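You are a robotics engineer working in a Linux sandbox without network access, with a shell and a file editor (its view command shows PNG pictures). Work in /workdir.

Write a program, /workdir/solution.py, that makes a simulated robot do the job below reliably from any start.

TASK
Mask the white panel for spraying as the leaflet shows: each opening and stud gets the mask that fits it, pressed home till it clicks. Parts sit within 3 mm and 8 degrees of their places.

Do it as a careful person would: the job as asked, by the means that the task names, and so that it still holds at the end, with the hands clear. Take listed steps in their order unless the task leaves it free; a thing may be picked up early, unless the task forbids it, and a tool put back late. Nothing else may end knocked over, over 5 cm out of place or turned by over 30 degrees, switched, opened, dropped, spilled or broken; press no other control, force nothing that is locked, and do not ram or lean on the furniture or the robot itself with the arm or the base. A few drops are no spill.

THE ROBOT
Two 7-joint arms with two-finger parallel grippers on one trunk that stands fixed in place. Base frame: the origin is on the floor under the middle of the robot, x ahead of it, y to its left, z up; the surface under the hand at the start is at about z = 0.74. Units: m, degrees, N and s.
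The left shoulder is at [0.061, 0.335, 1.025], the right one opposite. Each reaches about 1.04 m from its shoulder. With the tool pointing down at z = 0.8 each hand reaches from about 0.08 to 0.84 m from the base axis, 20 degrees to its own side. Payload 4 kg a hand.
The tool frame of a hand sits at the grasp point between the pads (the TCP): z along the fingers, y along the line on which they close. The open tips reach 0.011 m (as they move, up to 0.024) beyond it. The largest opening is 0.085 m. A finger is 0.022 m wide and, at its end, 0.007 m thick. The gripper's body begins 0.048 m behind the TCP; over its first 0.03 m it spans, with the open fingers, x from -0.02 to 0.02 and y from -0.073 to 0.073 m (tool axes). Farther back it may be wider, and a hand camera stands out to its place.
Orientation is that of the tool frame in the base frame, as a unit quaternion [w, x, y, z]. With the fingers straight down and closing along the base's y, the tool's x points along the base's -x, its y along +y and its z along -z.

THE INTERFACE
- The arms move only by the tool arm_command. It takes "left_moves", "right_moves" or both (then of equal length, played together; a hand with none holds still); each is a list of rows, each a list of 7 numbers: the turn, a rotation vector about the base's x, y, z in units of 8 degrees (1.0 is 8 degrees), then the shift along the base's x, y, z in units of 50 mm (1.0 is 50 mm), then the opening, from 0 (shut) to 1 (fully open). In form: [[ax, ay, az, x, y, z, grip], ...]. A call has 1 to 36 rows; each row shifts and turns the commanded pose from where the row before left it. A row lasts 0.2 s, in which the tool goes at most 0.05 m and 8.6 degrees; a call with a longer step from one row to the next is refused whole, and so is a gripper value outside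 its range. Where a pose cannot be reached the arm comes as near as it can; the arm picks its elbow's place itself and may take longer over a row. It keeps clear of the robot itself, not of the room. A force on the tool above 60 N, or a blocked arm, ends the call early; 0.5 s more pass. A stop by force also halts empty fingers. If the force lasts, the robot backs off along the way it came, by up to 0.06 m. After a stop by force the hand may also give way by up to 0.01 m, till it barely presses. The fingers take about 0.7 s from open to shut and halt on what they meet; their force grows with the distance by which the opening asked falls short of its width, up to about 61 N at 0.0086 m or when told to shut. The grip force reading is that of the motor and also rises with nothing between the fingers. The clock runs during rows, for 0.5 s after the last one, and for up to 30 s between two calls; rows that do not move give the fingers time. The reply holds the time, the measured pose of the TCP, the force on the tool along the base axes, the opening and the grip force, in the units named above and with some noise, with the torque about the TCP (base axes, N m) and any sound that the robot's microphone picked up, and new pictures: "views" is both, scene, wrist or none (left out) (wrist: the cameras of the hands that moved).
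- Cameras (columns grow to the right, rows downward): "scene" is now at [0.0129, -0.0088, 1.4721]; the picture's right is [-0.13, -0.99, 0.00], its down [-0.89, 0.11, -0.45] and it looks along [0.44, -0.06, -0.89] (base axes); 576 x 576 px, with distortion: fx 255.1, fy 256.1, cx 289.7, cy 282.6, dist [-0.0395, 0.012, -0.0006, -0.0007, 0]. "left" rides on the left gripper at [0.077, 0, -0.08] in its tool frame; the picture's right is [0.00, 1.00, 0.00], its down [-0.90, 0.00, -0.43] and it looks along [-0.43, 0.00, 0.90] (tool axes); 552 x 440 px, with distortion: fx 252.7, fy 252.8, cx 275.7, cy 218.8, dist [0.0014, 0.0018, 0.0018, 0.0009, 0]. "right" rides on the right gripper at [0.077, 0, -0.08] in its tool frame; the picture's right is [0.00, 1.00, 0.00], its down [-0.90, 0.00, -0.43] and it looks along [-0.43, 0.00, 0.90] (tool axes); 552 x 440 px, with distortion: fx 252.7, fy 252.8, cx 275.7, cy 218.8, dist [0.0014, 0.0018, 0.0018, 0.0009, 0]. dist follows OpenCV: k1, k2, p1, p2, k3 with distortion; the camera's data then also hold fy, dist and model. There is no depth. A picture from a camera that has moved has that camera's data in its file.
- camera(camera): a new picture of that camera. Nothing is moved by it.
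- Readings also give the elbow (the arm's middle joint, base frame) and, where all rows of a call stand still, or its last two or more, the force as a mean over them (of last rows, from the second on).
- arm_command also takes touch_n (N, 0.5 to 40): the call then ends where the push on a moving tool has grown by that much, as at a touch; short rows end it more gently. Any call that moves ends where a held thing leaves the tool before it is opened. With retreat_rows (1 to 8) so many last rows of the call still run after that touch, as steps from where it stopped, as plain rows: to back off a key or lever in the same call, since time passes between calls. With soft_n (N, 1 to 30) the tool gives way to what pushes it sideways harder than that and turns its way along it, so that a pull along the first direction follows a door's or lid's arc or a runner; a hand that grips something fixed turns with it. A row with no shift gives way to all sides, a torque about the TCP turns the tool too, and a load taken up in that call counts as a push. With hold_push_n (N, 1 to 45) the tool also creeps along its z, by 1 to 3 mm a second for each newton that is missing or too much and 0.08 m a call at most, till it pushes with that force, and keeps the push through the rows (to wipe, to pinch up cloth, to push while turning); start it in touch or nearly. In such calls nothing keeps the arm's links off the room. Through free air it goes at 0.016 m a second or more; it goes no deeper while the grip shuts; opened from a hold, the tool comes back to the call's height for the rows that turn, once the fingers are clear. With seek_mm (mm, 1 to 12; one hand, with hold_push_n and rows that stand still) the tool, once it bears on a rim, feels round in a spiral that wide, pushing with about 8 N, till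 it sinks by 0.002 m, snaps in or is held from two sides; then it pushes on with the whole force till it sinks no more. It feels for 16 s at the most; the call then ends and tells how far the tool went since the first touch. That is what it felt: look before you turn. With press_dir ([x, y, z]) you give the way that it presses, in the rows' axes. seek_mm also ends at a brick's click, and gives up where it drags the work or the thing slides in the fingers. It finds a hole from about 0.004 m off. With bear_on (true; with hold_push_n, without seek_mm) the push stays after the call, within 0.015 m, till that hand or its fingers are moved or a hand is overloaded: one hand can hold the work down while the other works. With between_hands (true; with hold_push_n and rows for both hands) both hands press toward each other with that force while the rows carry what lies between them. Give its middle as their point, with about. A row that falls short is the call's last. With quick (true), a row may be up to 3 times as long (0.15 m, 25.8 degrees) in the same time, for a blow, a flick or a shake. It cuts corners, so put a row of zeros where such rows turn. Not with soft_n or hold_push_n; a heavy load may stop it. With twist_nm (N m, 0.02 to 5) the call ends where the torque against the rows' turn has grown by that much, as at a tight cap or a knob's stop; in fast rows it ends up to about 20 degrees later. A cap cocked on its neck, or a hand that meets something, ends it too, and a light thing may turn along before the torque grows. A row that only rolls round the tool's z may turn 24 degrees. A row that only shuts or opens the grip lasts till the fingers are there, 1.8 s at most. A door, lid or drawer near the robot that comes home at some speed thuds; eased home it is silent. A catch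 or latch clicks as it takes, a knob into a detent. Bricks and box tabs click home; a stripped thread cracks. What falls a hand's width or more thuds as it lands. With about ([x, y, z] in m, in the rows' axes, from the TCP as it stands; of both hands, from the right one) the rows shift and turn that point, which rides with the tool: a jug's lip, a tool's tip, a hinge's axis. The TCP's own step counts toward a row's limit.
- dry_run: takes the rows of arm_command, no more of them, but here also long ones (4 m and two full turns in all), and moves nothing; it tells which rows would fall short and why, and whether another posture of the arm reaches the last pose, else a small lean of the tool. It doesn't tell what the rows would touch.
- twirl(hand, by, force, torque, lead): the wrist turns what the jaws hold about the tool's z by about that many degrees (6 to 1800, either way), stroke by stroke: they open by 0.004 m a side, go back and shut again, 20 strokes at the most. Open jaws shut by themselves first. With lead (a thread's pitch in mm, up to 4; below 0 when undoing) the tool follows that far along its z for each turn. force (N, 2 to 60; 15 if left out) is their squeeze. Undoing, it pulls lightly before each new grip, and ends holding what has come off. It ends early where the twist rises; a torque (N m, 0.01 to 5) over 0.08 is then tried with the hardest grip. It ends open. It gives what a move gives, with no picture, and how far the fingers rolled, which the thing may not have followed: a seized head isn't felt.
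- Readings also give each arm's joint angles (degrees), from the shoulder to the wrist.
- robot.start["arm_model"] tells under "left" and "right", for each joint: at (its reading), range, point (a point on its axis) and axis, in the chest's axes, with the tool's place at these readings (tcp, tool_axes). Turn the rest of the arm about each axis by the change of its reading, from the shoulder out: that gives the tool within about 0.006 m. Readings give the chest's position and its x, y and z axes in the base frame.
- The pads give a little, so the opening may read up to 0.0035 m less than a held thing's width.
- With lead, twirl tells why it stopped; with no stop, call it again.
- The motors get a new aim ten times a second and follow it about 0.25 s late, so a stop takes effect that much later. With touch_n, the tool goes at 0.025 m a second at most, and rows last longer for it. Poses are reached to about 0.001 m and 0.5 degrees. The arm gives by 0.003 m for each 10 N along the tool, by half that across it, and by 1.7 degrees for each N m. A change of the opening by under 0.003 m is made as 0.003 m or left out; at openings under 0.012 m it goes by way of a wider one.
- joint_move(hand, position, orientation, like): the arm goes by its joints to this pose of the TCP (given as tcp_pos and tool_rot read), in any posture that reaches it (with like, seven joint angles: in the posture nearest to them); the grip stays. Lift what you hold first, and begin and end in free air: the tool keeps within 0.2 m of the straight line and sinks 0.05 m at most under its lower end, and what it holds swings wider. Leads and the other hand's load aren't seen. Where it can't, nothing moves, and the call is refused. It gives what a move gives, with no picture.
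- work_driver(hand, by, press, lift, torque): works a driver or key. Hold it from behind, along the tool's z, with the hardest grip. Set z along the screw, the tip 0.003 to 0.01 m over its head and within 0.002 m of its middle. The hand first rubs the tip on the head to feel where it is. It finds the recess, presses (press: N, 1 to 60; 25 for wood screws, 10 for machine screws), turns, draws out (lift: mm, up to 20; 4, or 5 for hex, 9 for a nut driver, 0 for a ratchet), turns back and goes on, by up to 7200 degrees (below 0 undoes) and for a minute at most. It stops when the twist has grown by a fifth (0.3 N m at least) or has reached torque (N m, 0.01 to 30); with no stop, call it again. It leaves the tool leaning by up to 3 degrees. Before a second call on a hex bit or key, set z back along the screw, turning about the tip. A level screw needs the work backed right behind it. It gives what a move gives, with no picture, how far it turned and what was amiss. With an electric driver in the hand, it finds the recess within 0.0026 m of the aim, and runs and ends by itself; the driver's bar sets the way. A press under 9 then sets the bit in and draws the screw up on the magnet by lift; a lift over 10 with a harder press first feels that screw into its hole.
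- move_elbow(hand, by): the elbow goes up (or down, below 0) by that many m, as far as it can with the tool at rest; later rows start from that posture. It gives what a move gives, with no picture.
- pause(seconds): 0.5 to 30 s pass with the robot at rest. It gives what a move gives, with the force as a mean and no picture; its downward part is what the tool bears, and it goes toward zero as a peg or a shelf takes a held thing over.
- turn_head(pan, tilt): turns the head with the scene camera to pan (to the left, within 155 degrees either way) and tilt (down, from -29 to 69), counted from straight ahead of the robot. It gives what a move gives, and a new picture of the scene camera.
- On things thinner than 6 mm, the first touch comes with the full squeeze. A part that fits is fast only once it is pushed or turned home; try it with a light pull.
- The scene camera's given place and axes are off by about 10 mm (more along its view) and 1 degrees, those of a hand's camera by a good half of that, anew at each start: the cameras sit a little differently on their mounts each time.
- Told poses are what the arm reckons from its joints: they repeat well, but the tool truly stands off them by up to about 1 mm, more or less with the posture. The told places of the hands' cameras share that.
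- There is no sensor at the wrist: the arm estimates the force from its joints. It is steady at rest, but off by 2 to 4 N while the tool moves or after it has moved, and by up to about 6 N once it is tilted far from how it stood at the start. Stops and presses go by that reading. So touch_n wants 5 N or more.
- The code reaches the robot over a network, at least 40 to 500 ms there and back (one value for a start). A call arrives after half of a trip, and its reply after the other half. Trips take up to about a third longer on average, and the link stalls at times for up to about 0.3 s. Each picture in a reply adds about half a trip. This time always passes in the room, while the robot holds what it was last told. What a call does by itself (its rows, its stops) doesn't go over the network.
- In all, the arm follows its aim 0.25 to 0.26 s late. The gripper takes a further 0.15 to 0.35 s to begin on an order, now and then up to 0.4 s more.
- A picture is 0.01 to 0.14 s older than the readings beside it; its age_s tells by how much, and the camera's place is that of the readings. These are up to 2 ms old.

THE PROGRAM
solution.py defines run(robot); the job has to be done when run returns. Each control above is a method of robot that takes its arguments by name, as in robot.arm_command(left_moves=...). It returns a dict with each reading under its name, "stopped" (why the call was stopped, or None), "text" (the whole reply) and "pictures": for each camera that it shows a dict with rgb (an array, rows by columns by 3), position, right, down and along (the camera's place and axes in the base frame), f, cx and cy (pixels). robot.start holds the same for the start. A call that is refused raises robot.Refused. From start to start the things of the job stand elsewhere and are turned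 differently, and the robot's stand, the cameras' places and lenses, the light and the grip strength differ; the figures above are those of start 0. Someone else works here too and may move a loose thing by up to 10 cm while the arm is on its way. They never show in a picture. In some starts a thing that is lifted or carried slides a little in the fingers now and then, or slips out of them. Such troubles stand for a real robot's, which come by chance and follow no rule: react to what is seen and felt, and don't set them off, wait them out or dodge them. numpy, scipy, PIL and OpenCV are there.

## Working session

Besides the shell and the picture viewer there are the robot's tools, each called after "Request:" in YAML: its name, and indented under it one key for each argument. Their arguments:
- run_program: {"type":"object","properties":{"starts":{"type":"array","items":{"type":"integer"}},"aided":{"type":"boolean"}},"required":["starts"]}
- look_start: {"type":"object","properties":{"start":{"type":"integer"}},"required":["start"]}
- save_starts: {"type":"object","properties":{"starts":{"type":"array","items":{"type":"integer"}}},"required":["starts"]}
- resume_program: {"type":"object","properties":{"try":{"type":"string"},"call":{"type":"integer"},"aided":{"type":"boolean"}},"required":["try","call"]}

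Start 0 reads:
time: 0.0
left_tcp_pos: [0.4511, 0.0866, 1.0582]
left_tool_rot: [-0.001, -0.001, 1.0, 0.0]
left_contact_force: [0.0, 0.0, 0.0]
left_torque: [0.0, 0.0, 0.0]
left_opening: 0.0851
left_grasp_force: 0.0
left_joint angles: [14.8, 23.3, -26.2, 77.4, 10.1, 81.7, 139.3]
left_elbow: [0.22, 0.2942, 1.4118]
right_tcp_pos: [0.463, -0.2842, 1.1005]
right_tool_rot: [0.0, 0.0, 1.0, 0.0]
right_contact_force: [0.0, 0.0, 0.0]
right_torque: [0.0, 0.0, 0.0]
right_opening: 0.0851
right_grasp_force: 0.1
right_joint angles: [-39.5, 28.3, -75.4, 80.4, 27.3, 91.6, 146.8]
right_elbow: [0.203, -0.4609, 1.398]
chest position: [-0.0, -0.0001, 1.0247]
chest axes: [[1.0, 0.0004, 0.0], [-0.0004, 1.0, 0.0], [0.0, 0.0, 1.0]]
head pan, tilt: [-7.3, 63.4]
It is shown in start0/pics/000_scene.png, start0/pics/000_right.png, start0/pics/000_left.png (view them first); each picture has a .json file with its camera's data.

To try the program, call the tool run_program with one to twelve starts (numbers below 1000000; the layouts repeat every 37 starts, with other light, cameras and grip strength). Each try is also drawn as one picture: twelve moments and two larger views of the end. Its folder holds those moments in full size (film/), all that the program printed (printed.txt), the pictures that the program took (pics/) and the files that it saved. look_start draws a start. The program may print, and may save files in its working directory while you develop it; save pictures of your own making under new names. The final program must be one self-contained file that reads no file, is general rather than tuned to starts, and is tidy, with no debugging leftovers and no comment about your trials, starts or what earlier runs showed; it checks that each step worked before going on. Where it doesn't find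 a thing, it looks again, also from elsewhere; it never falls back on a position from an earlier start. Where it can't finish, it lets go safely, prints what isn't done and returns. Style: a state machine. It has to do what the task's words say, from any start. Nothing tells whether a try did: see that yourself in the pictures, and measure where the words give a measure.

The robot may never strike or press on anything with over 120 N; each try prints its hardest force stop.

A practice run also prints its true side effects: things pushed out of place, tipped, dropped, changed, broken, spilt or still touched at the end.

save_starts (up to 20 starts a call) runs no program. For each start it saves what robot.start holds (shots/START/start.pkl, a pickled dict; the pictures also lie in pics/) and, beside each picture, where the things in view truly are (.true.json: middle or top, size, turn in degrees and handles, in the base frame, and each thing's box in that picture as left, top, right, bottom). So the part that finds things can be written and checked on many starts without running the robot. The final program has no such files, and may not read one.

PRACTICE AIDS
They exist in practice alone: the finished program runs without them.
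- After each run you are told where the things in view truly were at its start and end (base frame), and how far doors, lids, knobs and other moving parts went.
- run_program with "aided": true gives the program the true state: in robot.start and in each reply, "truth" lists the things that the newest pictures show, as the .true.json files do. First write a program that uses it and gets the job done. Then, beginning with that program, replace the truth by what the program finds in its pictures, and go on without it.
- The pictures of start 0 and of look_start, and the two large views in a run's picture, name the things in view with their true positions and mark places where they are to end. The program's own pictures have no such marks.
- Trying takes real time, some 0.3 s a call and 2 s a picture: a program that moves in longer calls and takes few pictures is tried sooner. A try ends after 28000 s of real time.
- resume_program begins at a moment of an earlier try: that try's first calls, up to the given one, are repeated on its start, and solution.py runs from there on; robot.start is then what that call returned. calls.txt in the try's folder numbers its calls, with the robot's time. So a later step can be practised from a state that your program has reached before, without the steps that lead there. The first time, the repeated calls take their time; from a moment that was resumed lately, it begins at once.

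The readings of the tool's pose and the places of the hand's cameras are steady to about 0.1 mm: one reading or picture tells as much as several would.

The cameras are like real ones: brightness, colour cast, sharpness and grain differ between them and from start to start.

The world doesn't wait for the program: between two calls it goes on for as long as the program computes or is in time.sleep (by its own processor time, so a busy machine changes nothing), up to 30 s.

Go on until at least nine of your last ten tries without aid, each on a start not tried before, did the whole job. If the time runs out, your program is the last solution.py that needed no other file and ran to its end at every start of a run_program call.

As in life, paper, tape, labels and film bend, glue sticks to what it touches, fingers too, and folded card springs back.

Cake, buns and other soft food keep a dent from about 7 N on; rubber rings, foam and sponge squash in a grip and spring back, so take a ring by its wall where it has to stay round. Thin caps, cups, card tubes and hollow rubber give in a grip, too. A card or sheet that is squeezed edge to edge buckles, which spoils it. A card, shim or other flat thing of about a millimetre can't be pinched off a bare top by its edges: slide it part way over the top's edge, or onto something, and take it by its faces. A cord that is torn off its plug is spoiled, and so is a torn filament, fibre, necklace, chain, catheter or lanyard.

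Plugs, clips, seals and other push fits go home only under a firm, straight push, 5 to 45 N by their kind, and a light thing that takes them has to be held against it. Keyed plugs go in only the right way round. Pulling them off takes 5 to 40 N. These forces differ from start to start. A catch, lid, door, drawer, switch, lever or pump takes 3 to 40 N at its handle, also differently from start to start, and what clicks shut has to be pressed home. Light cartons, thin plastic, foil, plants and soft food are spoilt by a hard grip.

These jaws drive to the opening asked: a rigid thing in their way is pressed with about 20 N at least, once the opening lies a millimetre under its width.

```bash
cd /workdir; ls -laR . | head -50; cat start0/pics/*.json
```

```text
.:
total 16
drwxr-xr-x  4 agent agent 4096 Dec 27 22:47 .
drwxr-xr-x 22 root  root  4096 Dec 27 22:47 ..
drwxr-xr-x  2 agent agent 4096 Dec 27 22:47 pics
drwxr-xr-x  3 agent agent 4096 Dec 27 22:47 start0

./pics:
total 8
drwxr-xr-x 2 agent agent 4096 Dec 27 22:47 .
drwxr-xr-x 4 agent agent 4096 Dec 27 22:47 ..

./start0:
total 12
drwxr-xr-x 3 agent agent 4096 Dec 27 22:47 .
drwxr-xr-x 4 agent agent 4096 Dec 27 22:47 ..
drwxr-xr-x 2 agent agent 4096 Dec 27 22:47 pics

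./start0/pics:
total 1172
drwxr-xr-x 2 agent agent   4096 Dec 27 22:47 .
drwxr-xr-x 3 agent agent   4096 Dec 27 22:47 ..
-rw-r--r-- 1 agent agent    271 Jan  1  1970 000_left.json
-rw-r--r-- 1 agent agent 364294 Jan  1  1970 000_left.png
-rw-r--r-- 1 agent agent    272 Jan  1  1970 000_right.json
-rw-r--r-- 1 agent agent 337737 Jan  1  1970 000_right.png
-rw-r--r-- 1 agent agent    279 Jan  1  1970 000_scene.json
-rw-r--r-- 1 agent agent 472022 Jan  1  1970 000_scene.png
{"position": [0.3741, 0.0849, 1.1373], "right": [-0.002, 1.0, 0.0006], "down": [0.9035, 0.0015, 0.4285], "along": [0.4285, 0.0014, -0.9035], "f": 252.7, "cx": 275.7, "cy": 218.8, "fy": 252.8, "dist": [0.0014, 0.0018, 0.0018, 0.0009, 0], "model": "radial", "age_s": 0.129}{"position": [0.3861, -0.2824, 1.1805], "right": [0.0003, 1.0, 0.0007], "down": [0.9029, -0.0006, 0.4298], "along": [0.4298, 0.0004, -0.9029], "f": 252.7, "cx": 275.7, "cy": 218.8, "fy": 252.8, "dist": [0.0014, 0.0018, 0.0018, 0.0009, 0], "model": "radial", "age_s": 0.12}{"position": [0.0129, -0.0088, 1.4721], "right": [-0.1268, -0.9919, 0.0], "down": [-0.8867, 0.1133, -0.4483], "along": [0.4447, -0.0568, -0.8939], "f": 255.1, "cx": 289.7, "cy": 282.6, "fy": 256.1, "dist": [-0.0395, 0.012, -0.0006, -0.0007, 0], "model": "radial", "age_s": 0.125}
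```

View /workdir/start0/pics/000_scene.png

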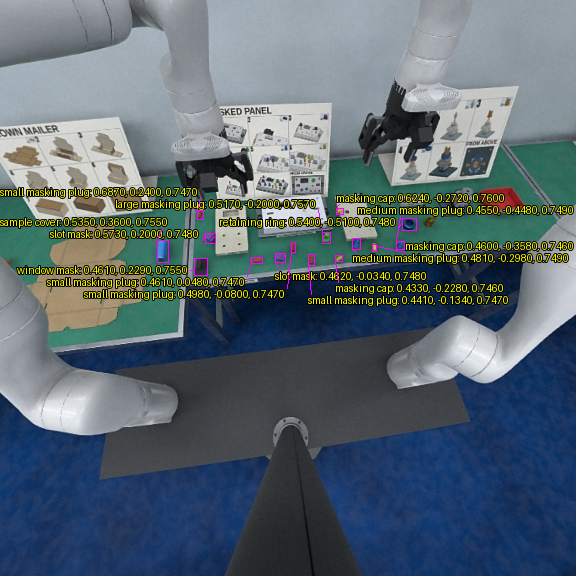

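View /workdir/start0/pics/000_left.png

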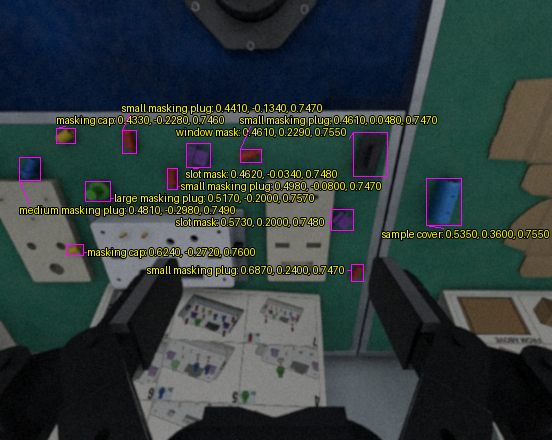

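View /workdir/start0/pics/000_right.png

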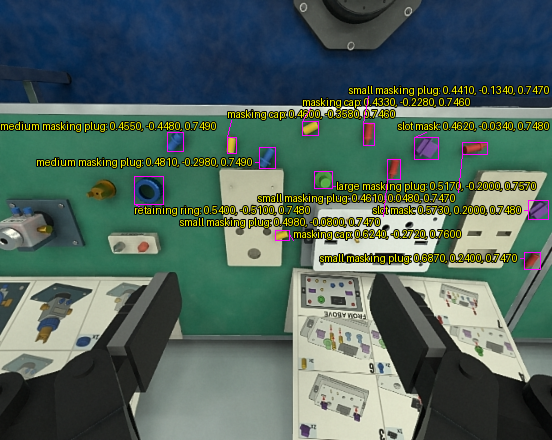

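Request:
save_starts:
  starts: [0,1,2,3,4,5,6,7,8,9,10,11,12,13,14,15,16,17,18,19]

```text
shots/0: start.pkl, pics/000_scene.true.json, pics/000_right.true.json, pics/000_left.true.json
shots/1: start.pkl, pics/000_scene.true.json, pics/000_right.true.json, pics/000_left.true.json
shots/2: start.pkl, pics/000_scene.true.json, pics/000_right.true.json, pics/000_left.true.json
shots/3: start.pkl, pics/000_scene.true.json, pics/000_right.true.json, pics/000_left.true.json
shots/4: start.pkl, pics/000_scene.true.json, pics/000_right.true.json, pics/000_left.true.json
shots/5: start.pkl, pics/000_scene.true.json, pics/000_right.true.json, pics/000_left.true.json
shots/6: start.pkl, pics/000_scene.true.json, pics/000_right.true.json, pics/000_left.true.json
shots/7: start.pkl, pics/000_scene.true.json, pics/000_right.true.json, pics/000_left.true.json
shots/8: start.pkl, pics/000_scene.true.json, pics/000_right.true.json, pics/000_left.true.json
shots/9: start.pkl, pics/000_scene.true.json, pics/000_right.true.json, pics/000_left.true.json
shots/10: start.pkl, pics/000_scene.true.json, pics/000_right.true.json, pics/000_left.true.json
shots/11: start.pkl, pics/000_scene.true.json, pics/000_right.true.json, pics/000_left.true.json
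shots/12: start.pkl, pics/000_scene.true.json, pics/000_right.true.json, pics/000_left.true.json
shots/13: start.pkl, pics/000_scene.true.json, pics/000_right.true.json, pics/000_left.true.json
shots/14: start.pkl, pics/000_scene.true.json, pics/000_right.true.json, pics/000_left.true.json
shots/15: start.pkl, pics/000_scene.true.json, pics/000_right.true.json, pics/000_left.true.json
shots/16: start.pkl, pics/000_scene.true.json, pics/000_right.true.json, pics/000_left.true.json
shots/17: start.pkl, pics/000_scene.true.json, pics/000_right.true.json, pics/000_left.true.json
shots/18: start.pkl, pics/000_scene.true.json, pics/000_right.true.json, pics/000_left.true.json
shots/19: start.pkl, pics/000_scene.true.json, pics/000_right.true.json, pics/000_left.true.json
```

Request:
look_start:
  start: 1

```text
time: 0.0
left_tcp_pos: [0.4938, 0.2263, 1.0436]
left_tool_rot: [0.0, 0.0, 1.0, 0.0]
left_contact_force: [0.0, 0.0, 0.0]
left_torque: [0.0, 0.0, 0.0]
left_opening: 0.0852
left_grasp_force: 0.1
left_joint angles: [-12.0, 23.8, -38.2, 82.3, 14.7, 79.0, 153.3]
left_elbow: [0.2211, 0.371, 1.4109]
right_tcp_pos: [0.4359, -0.1448, 1.0988]
right_tool_rot: [-0.002, -0.003, 1.0, 0.001]
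right_contact_force: [0.0, 0.0, 0.0]
right_torque: [0.0, 0.0, 0.0]
right_opening: 0.0852
right_grasp_force: 0.1
right_joint angles: [-0.7, 18.5, -38.1, 78.7, 11.1, 86.8, 143.6]
right_elbow: [0.1891, -0.338, 1.425]
chest position: [-0.0001, -0.0, 1.0246]
chest axes: [[1.0, 0.0, 0.0], [0.0, 1.0, 0.0], [0.0, 0.0, 1.0]]
head pan, tilt: [6.9, 47.6]
pictures: runs/002_start1/pics/000_scene.png, runs/002_start1/pics/000_right.png, runs/002_start1/pics/000_left.png
```

```bash
cd /workdir; ls -R shots/0; python3 -c "
import json
for c in ['scene','left','right']:
    d=json.load(open(f'shots/0/pics/000_{c}.true.json'))
    print(c,type(d))
    for e in (d if isinstance(d,list) else d.items()): print(e)
"; python3 -c "
import pickle
d=pickle.load(open('shots/0/start.pkl','rb'))
for k,v in d.items():
    if k!='pictures': print(k,v)
print({k:list(v.keys()) for k,v in d['pictures'].items()})
"; nproc; free -g; python3 -V; pip list 2>/dev/null
```

```text
shots/0:
pics
start.pkl

shots/0/pics:
000_left.json
000_left.png
000_left.true.json
000_right.json
000_right.png
000_right.true.json
000_scene.json
000_scene.png
000_scene.true.json
scene <class 'dict'>
('time_s', 0.0)
('things', [{'name': 'window mask', 'centre': [0.461, 0.229, 0.755], 'size': [0.063, 0.035, 0.03], 'yaw': -7.0, 'tilt': 0, 'foot_top_z': [0.74, 0.77], 'box': [194, 258, 207, 275]}, {'name': 'slot mask', 'centre': [0.573, 0.2, 0.748], 'size': [0.031, 0.016, 0.03], 'yaw': 142.0, 'tilt': 96, 'foot_top_z': [0.738, 0.757], 'box': [205, 233, 215, 243]}, {'name': 'slot mask', 'centre': [0.462, -0.034, 0.748], 'size': [0.031, 0.016, 0.03], 'yaw': 155.0, 'tilt': 96, 'foot_top_z': [0.738, 0.757], 'box': [275, 253, 285, 262]}, {'name': 'large masking plug', 'centre': [0.517, -0.2, 0.757], 'size': [0.031, 0.031, 0.033], 'yaw':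 -166.0, 'tilt': 0, 'foot_top_z': [0.74, 0.773], 'box': [322, 232, 330, 243]}, {'name': 'medium masking plug', 'centre': [0.481, -0.298, 0.749], 'size': [0.021, 0.021, 0.033], 'yaw': 148.0, 'tilt': 101, 'foot_top_z': [0.736, 0.763], 'box': [352, 238, 360, 249]}, {'name': 'medium masking plug', 'centre': [0.455, -0.448, 0.749], 'size': [0.021, 0.021, 0.033], 'yaw': -46.0, 'tilt': 101, 'foot_top_z': [0.736, 0.763], 'box': [396, 241, 404, 249]}, {'name': 'masking cap', 'centre': [0.46, -0.358, 0.746], 'size': [0.013, 0.013, 0.024], 'yaw': 169.0, 'tilt': 90, 'foot_top_z': [0.74, 0.753], 'box': [372, 244, 376, 251]}, {'name': 'masking cap', 'centre': [0.433, -0.228, 0.746], 'size': [0.013, 0.013, 0.024], 'yaw': -61.0, 'tilt': 90, 'foot_top_z': [0.74, 0.753], 'box': [335, 255, 342, 261]}, {'name': 'masking cap', 'centre': [0.624, -0.272, 0.76], 'size': [0.013, 0.013, 0.024], 'yaw': 42.0, 'tilt': 90, 'foot_top_z': [0.754, 0.767], 'box': [336, 208, 343, 214]}, {'name': 'small masking plug', 'centre': [0.461, 0.048, 0.747], 'size': [0.014, 0.014, 0.033], 'yaw': -74.0, 'tilt': 92, 'foot_top_z': [0.739, 0.755], 'box': [251, 257, 262, 263]}, {'name': 'small masking plug', 'centre': [0.687, 0.24, 0.747], 'size': [0.014, 0.014, 0.033], 'yaw': 166.0, 'tilt': 92, 'foot_top_z': [0.739, 0.755], 'box': [197, 210, 203, 219]}, {'name': 'small masking plug', 'centre': [0.498, -0.08, 0.747], 'size': [0.014, 0.014, 0.033], 'yaw': 177.0, 'tilt': 92, 'foot_top_z': [0.739, 0.755], 'box': [291, 242, 295, 252]}, {'name': 'small masking plug', 'centre': [0.441, -0.134, 0.747], 'size': [0.014, 0.014, 0.033], 'yaw': -179.0, 'tilt': 92, 'foot_top_z': [0.739, 0.755], 'box': [308, 254, 314, 265]}, {'name': 'sample cover', 'centre': [0.535, 0.36, 0.755], 'size': [0.072, 0.025, 0.031], 'yaw': 0.0, 'tilt': 0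, 'foot_top_z': [0.74, 0.771], 'box': [157, 240, 168, 262]}, {'name': 'retaining ring', 'centre': [0.54, -0.51, 0.748], 'size': [0.045, 0.045, 0.017], 'yaw': 90.0, 'tilt': 0, 'foot_top_z': [0.74, 0.757], 'box': [402, 218, 416, 230]}])
left <class 'dict'>
('time_s', 0.0)
('things', [{'name': 'window mask', 'centre': [0.461, 0.229, 0.755], 'size': [0.063, 0.035, 0.03], 'yaw': -7.0, 'tilt': 0, 'foot_top_z': [0.74, 0.77], 'box': [353, 132, 387, 176]}, {'name': 'slot mask', 'centre': [0.573, 0.2, 0.748], 'size': [0.031, 0.016, 0.03], 'yaw': 142.0, 'tilt': 96, 'foot_top_z': [0.738, 0.757], 'box': [331, 209, 353, 230]}, {'name': 'slot mask', 'centre': [0.462, -0.034, 0.748], 'size': [0.031, 0.016, 0.03], 'yaw': 155.0, 'tilt': 96, 'foot_top_z': [0.738, 0.757], 'box': [186, 143, 210, 167]}, {'name': 'large masking plug', 'centre': [0.517, -0.2, 0.757], 'size': [0.031, 0.031, 0.033], 'yaw': -166.0, 'tilt': 0, 'foot_top_z': [0.74, 0.773], 'box': [85, 181, 110, 201]}, {'name': 'medium masking plug', 'centre': [0.481, -0.298, 0.749], 'size': [0.021, 0.021, 0.033], 'yaw': 148.0, 'tilt': 101, 'foot_top_z': [0.736, 0.763], 'box': [19, 157, 40, 180]}, {'name': 'medium masking plug', 'centre': [0.455, -0.448, 0.749], 'size': [0.021, 0.021, 0.033], 'yaw': -46.0, 'tilt': 101, 'foot_top_z': [0.736, 0.763]}, {'name': 'masking cap', 'centre': [0.46, -0.358, 0.746], 'size': [0.013, 0.013, 0.024], 'yaw': 169.0, 'tilt': 90, 'foot_top_z': [0.74, 0.753]}, {'name': 'masking cap', 'centre': [0.433, -0.228, 0.746], 'size': [0.013, 0.013, 0.024], 'yaw': -61.0, 'tilt': 90, 'foot_top_z': [0.74, 0.753], 'box': [56, 128, 75, 143]}, {'name': 'masking cap', 'centre': [0.624, -0.272, 0.76], 'size': [0.013, 0.013, 0.024], 'yaw': 42.0, 'tilt': 90, 'foot_top_z': [0.754, 0.767], 'box': [66, 244, 83, 255]}, {'name':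 'small masking plug', 'centre': [0.461, 0.048, 0.747], 'size': [0.014, 0.014, 0.033], 'yaw': -74.0, 'tilt': 92, 'foot_top_z': [0.739, 0.755], 'box': [240, 149, 261, 162]}, {'name': 'small masking plug', 'centre': [0.687, 0.24, 0.747], 'size': [0.014, 0.014, 0.033], 'yaw': 166.0, 'tilt': 92, 'foot_top_z': [0.739, 0.755], 'box': [351, 264, 363, 281]}, {'name': 'small masking plug', 'centre': [0.498, -0.08, 0.747], 'size': [0.014, 0.014, 0.033], 'yaw': 177.0, 'tilt': 92, 'foot_top_z': [0.739, 0.755], 'box': [167, 168, 177, 189]}, {'name': 'small masking plug', 'centre': [0.441, -0.134, 0.747], 'size': [0.014, 0.014, 0.033], 'yaw': -179.0, 'tilt': 92, 'foot_top_z': [0.739, 0.755], 'box': [122, 130, 136, 153]}, {'name': 'sample cover', 'centre': [0.535, 0.36, 0.755], 'size': [0.072, 0.025, 0.031], 'yaw': 0.0, 'tilt': 0, 'foot_top_z': [0.74, 0.771], 'box': [426, 178, 461, 225]}, {'name': 'retaining ring', 'centre': [0.54, -0.51, 0.748], 'size': [0.045, 0.045, 0.017], 'yaw': 90.0, 'tilt': 0, 'foot_top_z': [0.74, 0.757]}])
right <class 'dict'>
('time_s', 0.0)
('things', [{'name': 'window mask', 'centre': [0.461, 0.229, 0.755], 'size': [0.063, 0.035, 0.03], 'yaw': -7.0, 'tilt': 0, 'foot_top_z': [0.74, 0.77]}, {'name': 'slot mask', 'centre': [0.573, 0.2, 0.748], 'size': [0.031, 0.016, 0.03], 'yaw': 142.0, 'tilt': 96, 'foot_top_z': [0.738, 0.757], 'box': [528, 200, 548, 219]}, {'name': 'slot mask', 'centre': [0.462, -0.034, 0.748], 'size': [0.031, 0.016, 0.03], 'yaw': 155.0, 'tilt': 96, 'foot_top_z': [0.738, 0.757], 'box': [414, 137, 438, 159]}, {'name': 'large masking plug', 'centre': [0.517, -0.2, 0.757], 'size': [0.031, 0.031, 0.033], 'yaw': -166.0, 'tilt': 0, 'foot_top_z': [0.74, 0.773], 'box': [314, 171, 332, 188]}, {'name': 'medium masking plug', 'centre': [0.481, -0.298, 0.749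], 'size': [0.021, 0.021, 0.033], 'yaw': 148.0, 'tilt': 101, 'foot_top_z': [0.736, 0.763], 'box': [259, 147, 275, 168]}, {'name': 'medium masking plug', 'centre': [0.455, -0.448, 0.749], 'size': [0.021, 0.021, 0.033], 'yaw': -46.0, 'tilt': 101, 'foot_top_z': [0.736, 0.763], 'box': [167, 132, 183, 151]}, {'name': 'masking cap', 'centre': [0.46, -0.358, 0.746], 'size': [0.013, 0.013, 0.024], 'yaw': 169.0, 'tilt': 90, 'foot_top_z': [0.74, 0.753], 'box': [227, 137, 236, 153]}, {'name': 'masking cap', 'centre': [0.433, -0.228, 0.746], 'size': [0.013, 0.013, 0.024], 'yaw': -61.0, 'tilt': 90, 'foot_top_z': [0.74, 0.753], 'box': [302, 121, 318, 135]}, {'name': 'masking cap', 'centre': [0.624, -0.272, 0.76], 'size': [0.013, 0.013, 0.024], 'yaw': 42.0, 'tilt': 90, 'foot_top_z': [0.754, 0.767], 'box': [275, 230, 289, 240]}, {'name': 'small masking plug', 'centre': [0.461, 0.048, 0.747], 'size': [0.014, 0.014, 0.033], 'yaw': -74.0, 'tilt': 92, 'foot_top_z': [0.739, 0.755], 'box': [462, 142, 487, 154]}, {'name': 'small masking plug', 'centre': [0.687, 0.24, 0.747], 'size': [0.014, 0.014, 0.033], 'yaw': 166.0, 'tilt': 92, 'foot_top_z': [0.739, 0.755], 'box': [524, 252, 540, 269]}, {'name': 'small masking plug', 'centre': [0.498, -0.08, 0.747], 'size': [0.014, 0.014, 0.033], 'yaw': 177.0, 'tilt': 92, 'foot_top_z': [0.739, 0.755], 'box': [387, 159, 400, 179]}, {'name': 'small masking plug', 'centre': [0.441, -0.134, 0.747], 'size': [0.014, 0.014, 0.033], 'yaw': -179.0, 'tilt': 92, 'foot_top_z': [0.739, 0.755], 'box': [363, 123, 374, 145]}, {'name': 'sample cover', 'centre': [0.535, 0.36, 0.755], 'size': [0.072, 0.025, 0.031], 'yaw': 0.0, 'tilt': 0, 'foot_top_z': [0.74, 0.771]}, {'name': 'retaining ring', 'centre': [0.54, -0.51, 0.748], 'size': [0.045, 0.045, 0.017], 'yaw': 90.0, 'tilt':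 0, 'foot_top_z': [0.74, 0.757], 'box': [134, 176, 163, 204]}])
stopped None
text time: 0.0
left_tcp_pos: [0.4511, 0.0866, 1.0582]
left_tool_rot: [-0.001, -0.001, 1.0, 0.0]
left_contact_force: [0.0, 0.0, 0.0]
left_torque: [0.0, 0.0, 0.0]
left_opening: 0.0851
left_grasp_force: 0.0
left_joint angles: [14.8, 23.3, -26.2, 77.4, 10.1, 81.7, 139.3]
left_elbow: [0.22, 0.2942, 1.4118]
right_tcp_pos: [0.463, -0.2842, 1.1005]
right_tool_rot: [0.0, 0.0, 1.0, 0.0]
right_contact_force: [0.0, 0.0, 0.0]
right_torque: [0.0, 0.0, 0.0]
right_opening: 0.0851
right_grasp_force: 0.1
right_joint angles: [-39.5, 28.3, -75.4, 80.4, 27.3, 91.6, 146.8]
right_elbow: [0.203, -0.4609, 1.398]
chest position: [-0.0, -0.0001, 1.0247]
chest axes: [[1.0, 0.0004, 0.0], [-0.0004, 1.0, 0.0], [0.0, 0.0, 1.0]]
head pan, tilt: [-7.3, 63.4]
time 0.0
left_tcp_pos [0.4511, 0.0866, 1.0582]
left_tool_rot [-0.001, -0.001, 1.0, 0.0]
left_contact_force [0.0, 0.0, 0.0]
left_torque [0.0, 0.0, 0.0]
left_opening 0.0851
left_grasp_force 0.0
left_joint angles [14.8, 23.3, -26.2, 77.4, 10.1, 81.7, 139.3]
left_elbow [0.22, 0.2942, 1.4118]
right_tcp_pos [0.463, -0.2842, 1.1005]
right_tool_rot [0.0, 0.0, 1.0, 0.0]
right_contact_force [0.0, 0.0, 0.0]
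right_torque [0.0, 0.0, 0.0]
right_opening 0.0851
right_grasp_force 0.1
right_joint angles [-39.5, 28.3, -75.4, 80.4, 27.3, 91.6, 146.8]
right_elbow [0.203, -0.4609, 1.398]
chest position [-0.0, -0.0001, 1.0247]
chest axes [[1.0, 0.0004, 0.0], [-0.0004, 1.0, 0.0], [0.0, 0.0, 1.0]]
head pan, tilt [-7.3, 63.4]
arm_model {'left': {'at': [14.8, 23.31, -26.23, 77.4, 10.11, 81.7, 139.28], 'range': [[-175.0, 175.0], [-126.0, 126.0], [-175.0, 175.0], [2.0, 145.0], [-175.0, 175.0], [-117.0, 117.0], [-175.0, 175.0]], 'point': [[0.06, 0.33, -0.1284], [0.0614, 0.3352, 0.0], [0.1435, 0.3201, 0.1932], [0.22, 0.294, 0.3875], [0.3725, 0.1548, 0.3582], [0.4519, 0.0864, 0.3428], [0.4514, 0.0863, 0.1753]], 'axis': [[0.0, 0.0, -1.0], [0.2554, 0.9668, 0.0], [0.3826, -0.1011, 0.9184], [0.6215, 0.7636, -0.1749], [0.7507, -0.6444, -0.146], [0.6512, 0.7589, -0.0012], [-0.0021, 0.0002, -1.0]], 'slides': [False, False, False, False, False, False, False], 'tcp': [0.4511, 0.0863, 0.0333], 'tool_axes': [[-1.0, -0.0015, 0.0021], [-0.0015, 1.0, 0.0002], [-0.0021, 0.0002, -1.0]]}, 'right': {'at': [-39.49, 28.29, -75.36, 80.42, 27.29, 91.63, 146.79], 'range': [[-175.0, 175.0], [-126.0, 126.0], [-175.0, 175.0], [2.0, 145.0], [-175.0, 175.0], [-117.0, 117.0], [-175.0, 175.0]], 'point': [[0.06, -0.33, -0.1284], [0.0566, -0.3341, 0.0], [0.1295, -0.4025, 0.1853], [0.2032, -0.4612, 0.3734], [0.3745, -0.3426, 0.3823], [0.4631, -0.2845, 0.3853], [0.4629, -0.2844, 0.2178]], 'axis': [[0.0, 0.0, 1.0], [0.636, 0.7717, 0.0], [-0.3657, 0.3014, -0.8806], [-0.4968, 0.7369, 0.4585], [-0.8369, -0.5466, -0.0284], [-0.5468, 0.8373, 0.0002], [0.0002, -0.0001, 1.0]], 'slides': [False, False, False, False, False, False, False], 'tcp': [0.4629, -0.2843, 0.0758], 'tool_axes': [[-1.0, 0.001, 0.0002], [0.001, 1.0, 0.0001], [-0.0002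, 0.0001, -1.0]]}}
{'scene': ['position', 'right', 'down', 'along', 'f', 'cx', 'cy', 'fy', 'dist', 'model', 'age_s', 'rgb'], 'right': ['position', 'right', 'down', 'along', 'f', 'cx', 'cy', 'fy', 'dist', 'model', 'age_s', 'rgb'], 'left': ['position', 'right', 'down', 'along', 'f', 'cx', 'cy', 'fy', 'dist', 'model', 'age_s', 'rgb']}
2
               total        used        free      shared  buff/cache   available
Mem:               3           0           3           0           0           3
Swap:              0           0           0
Python 3.13.15
```

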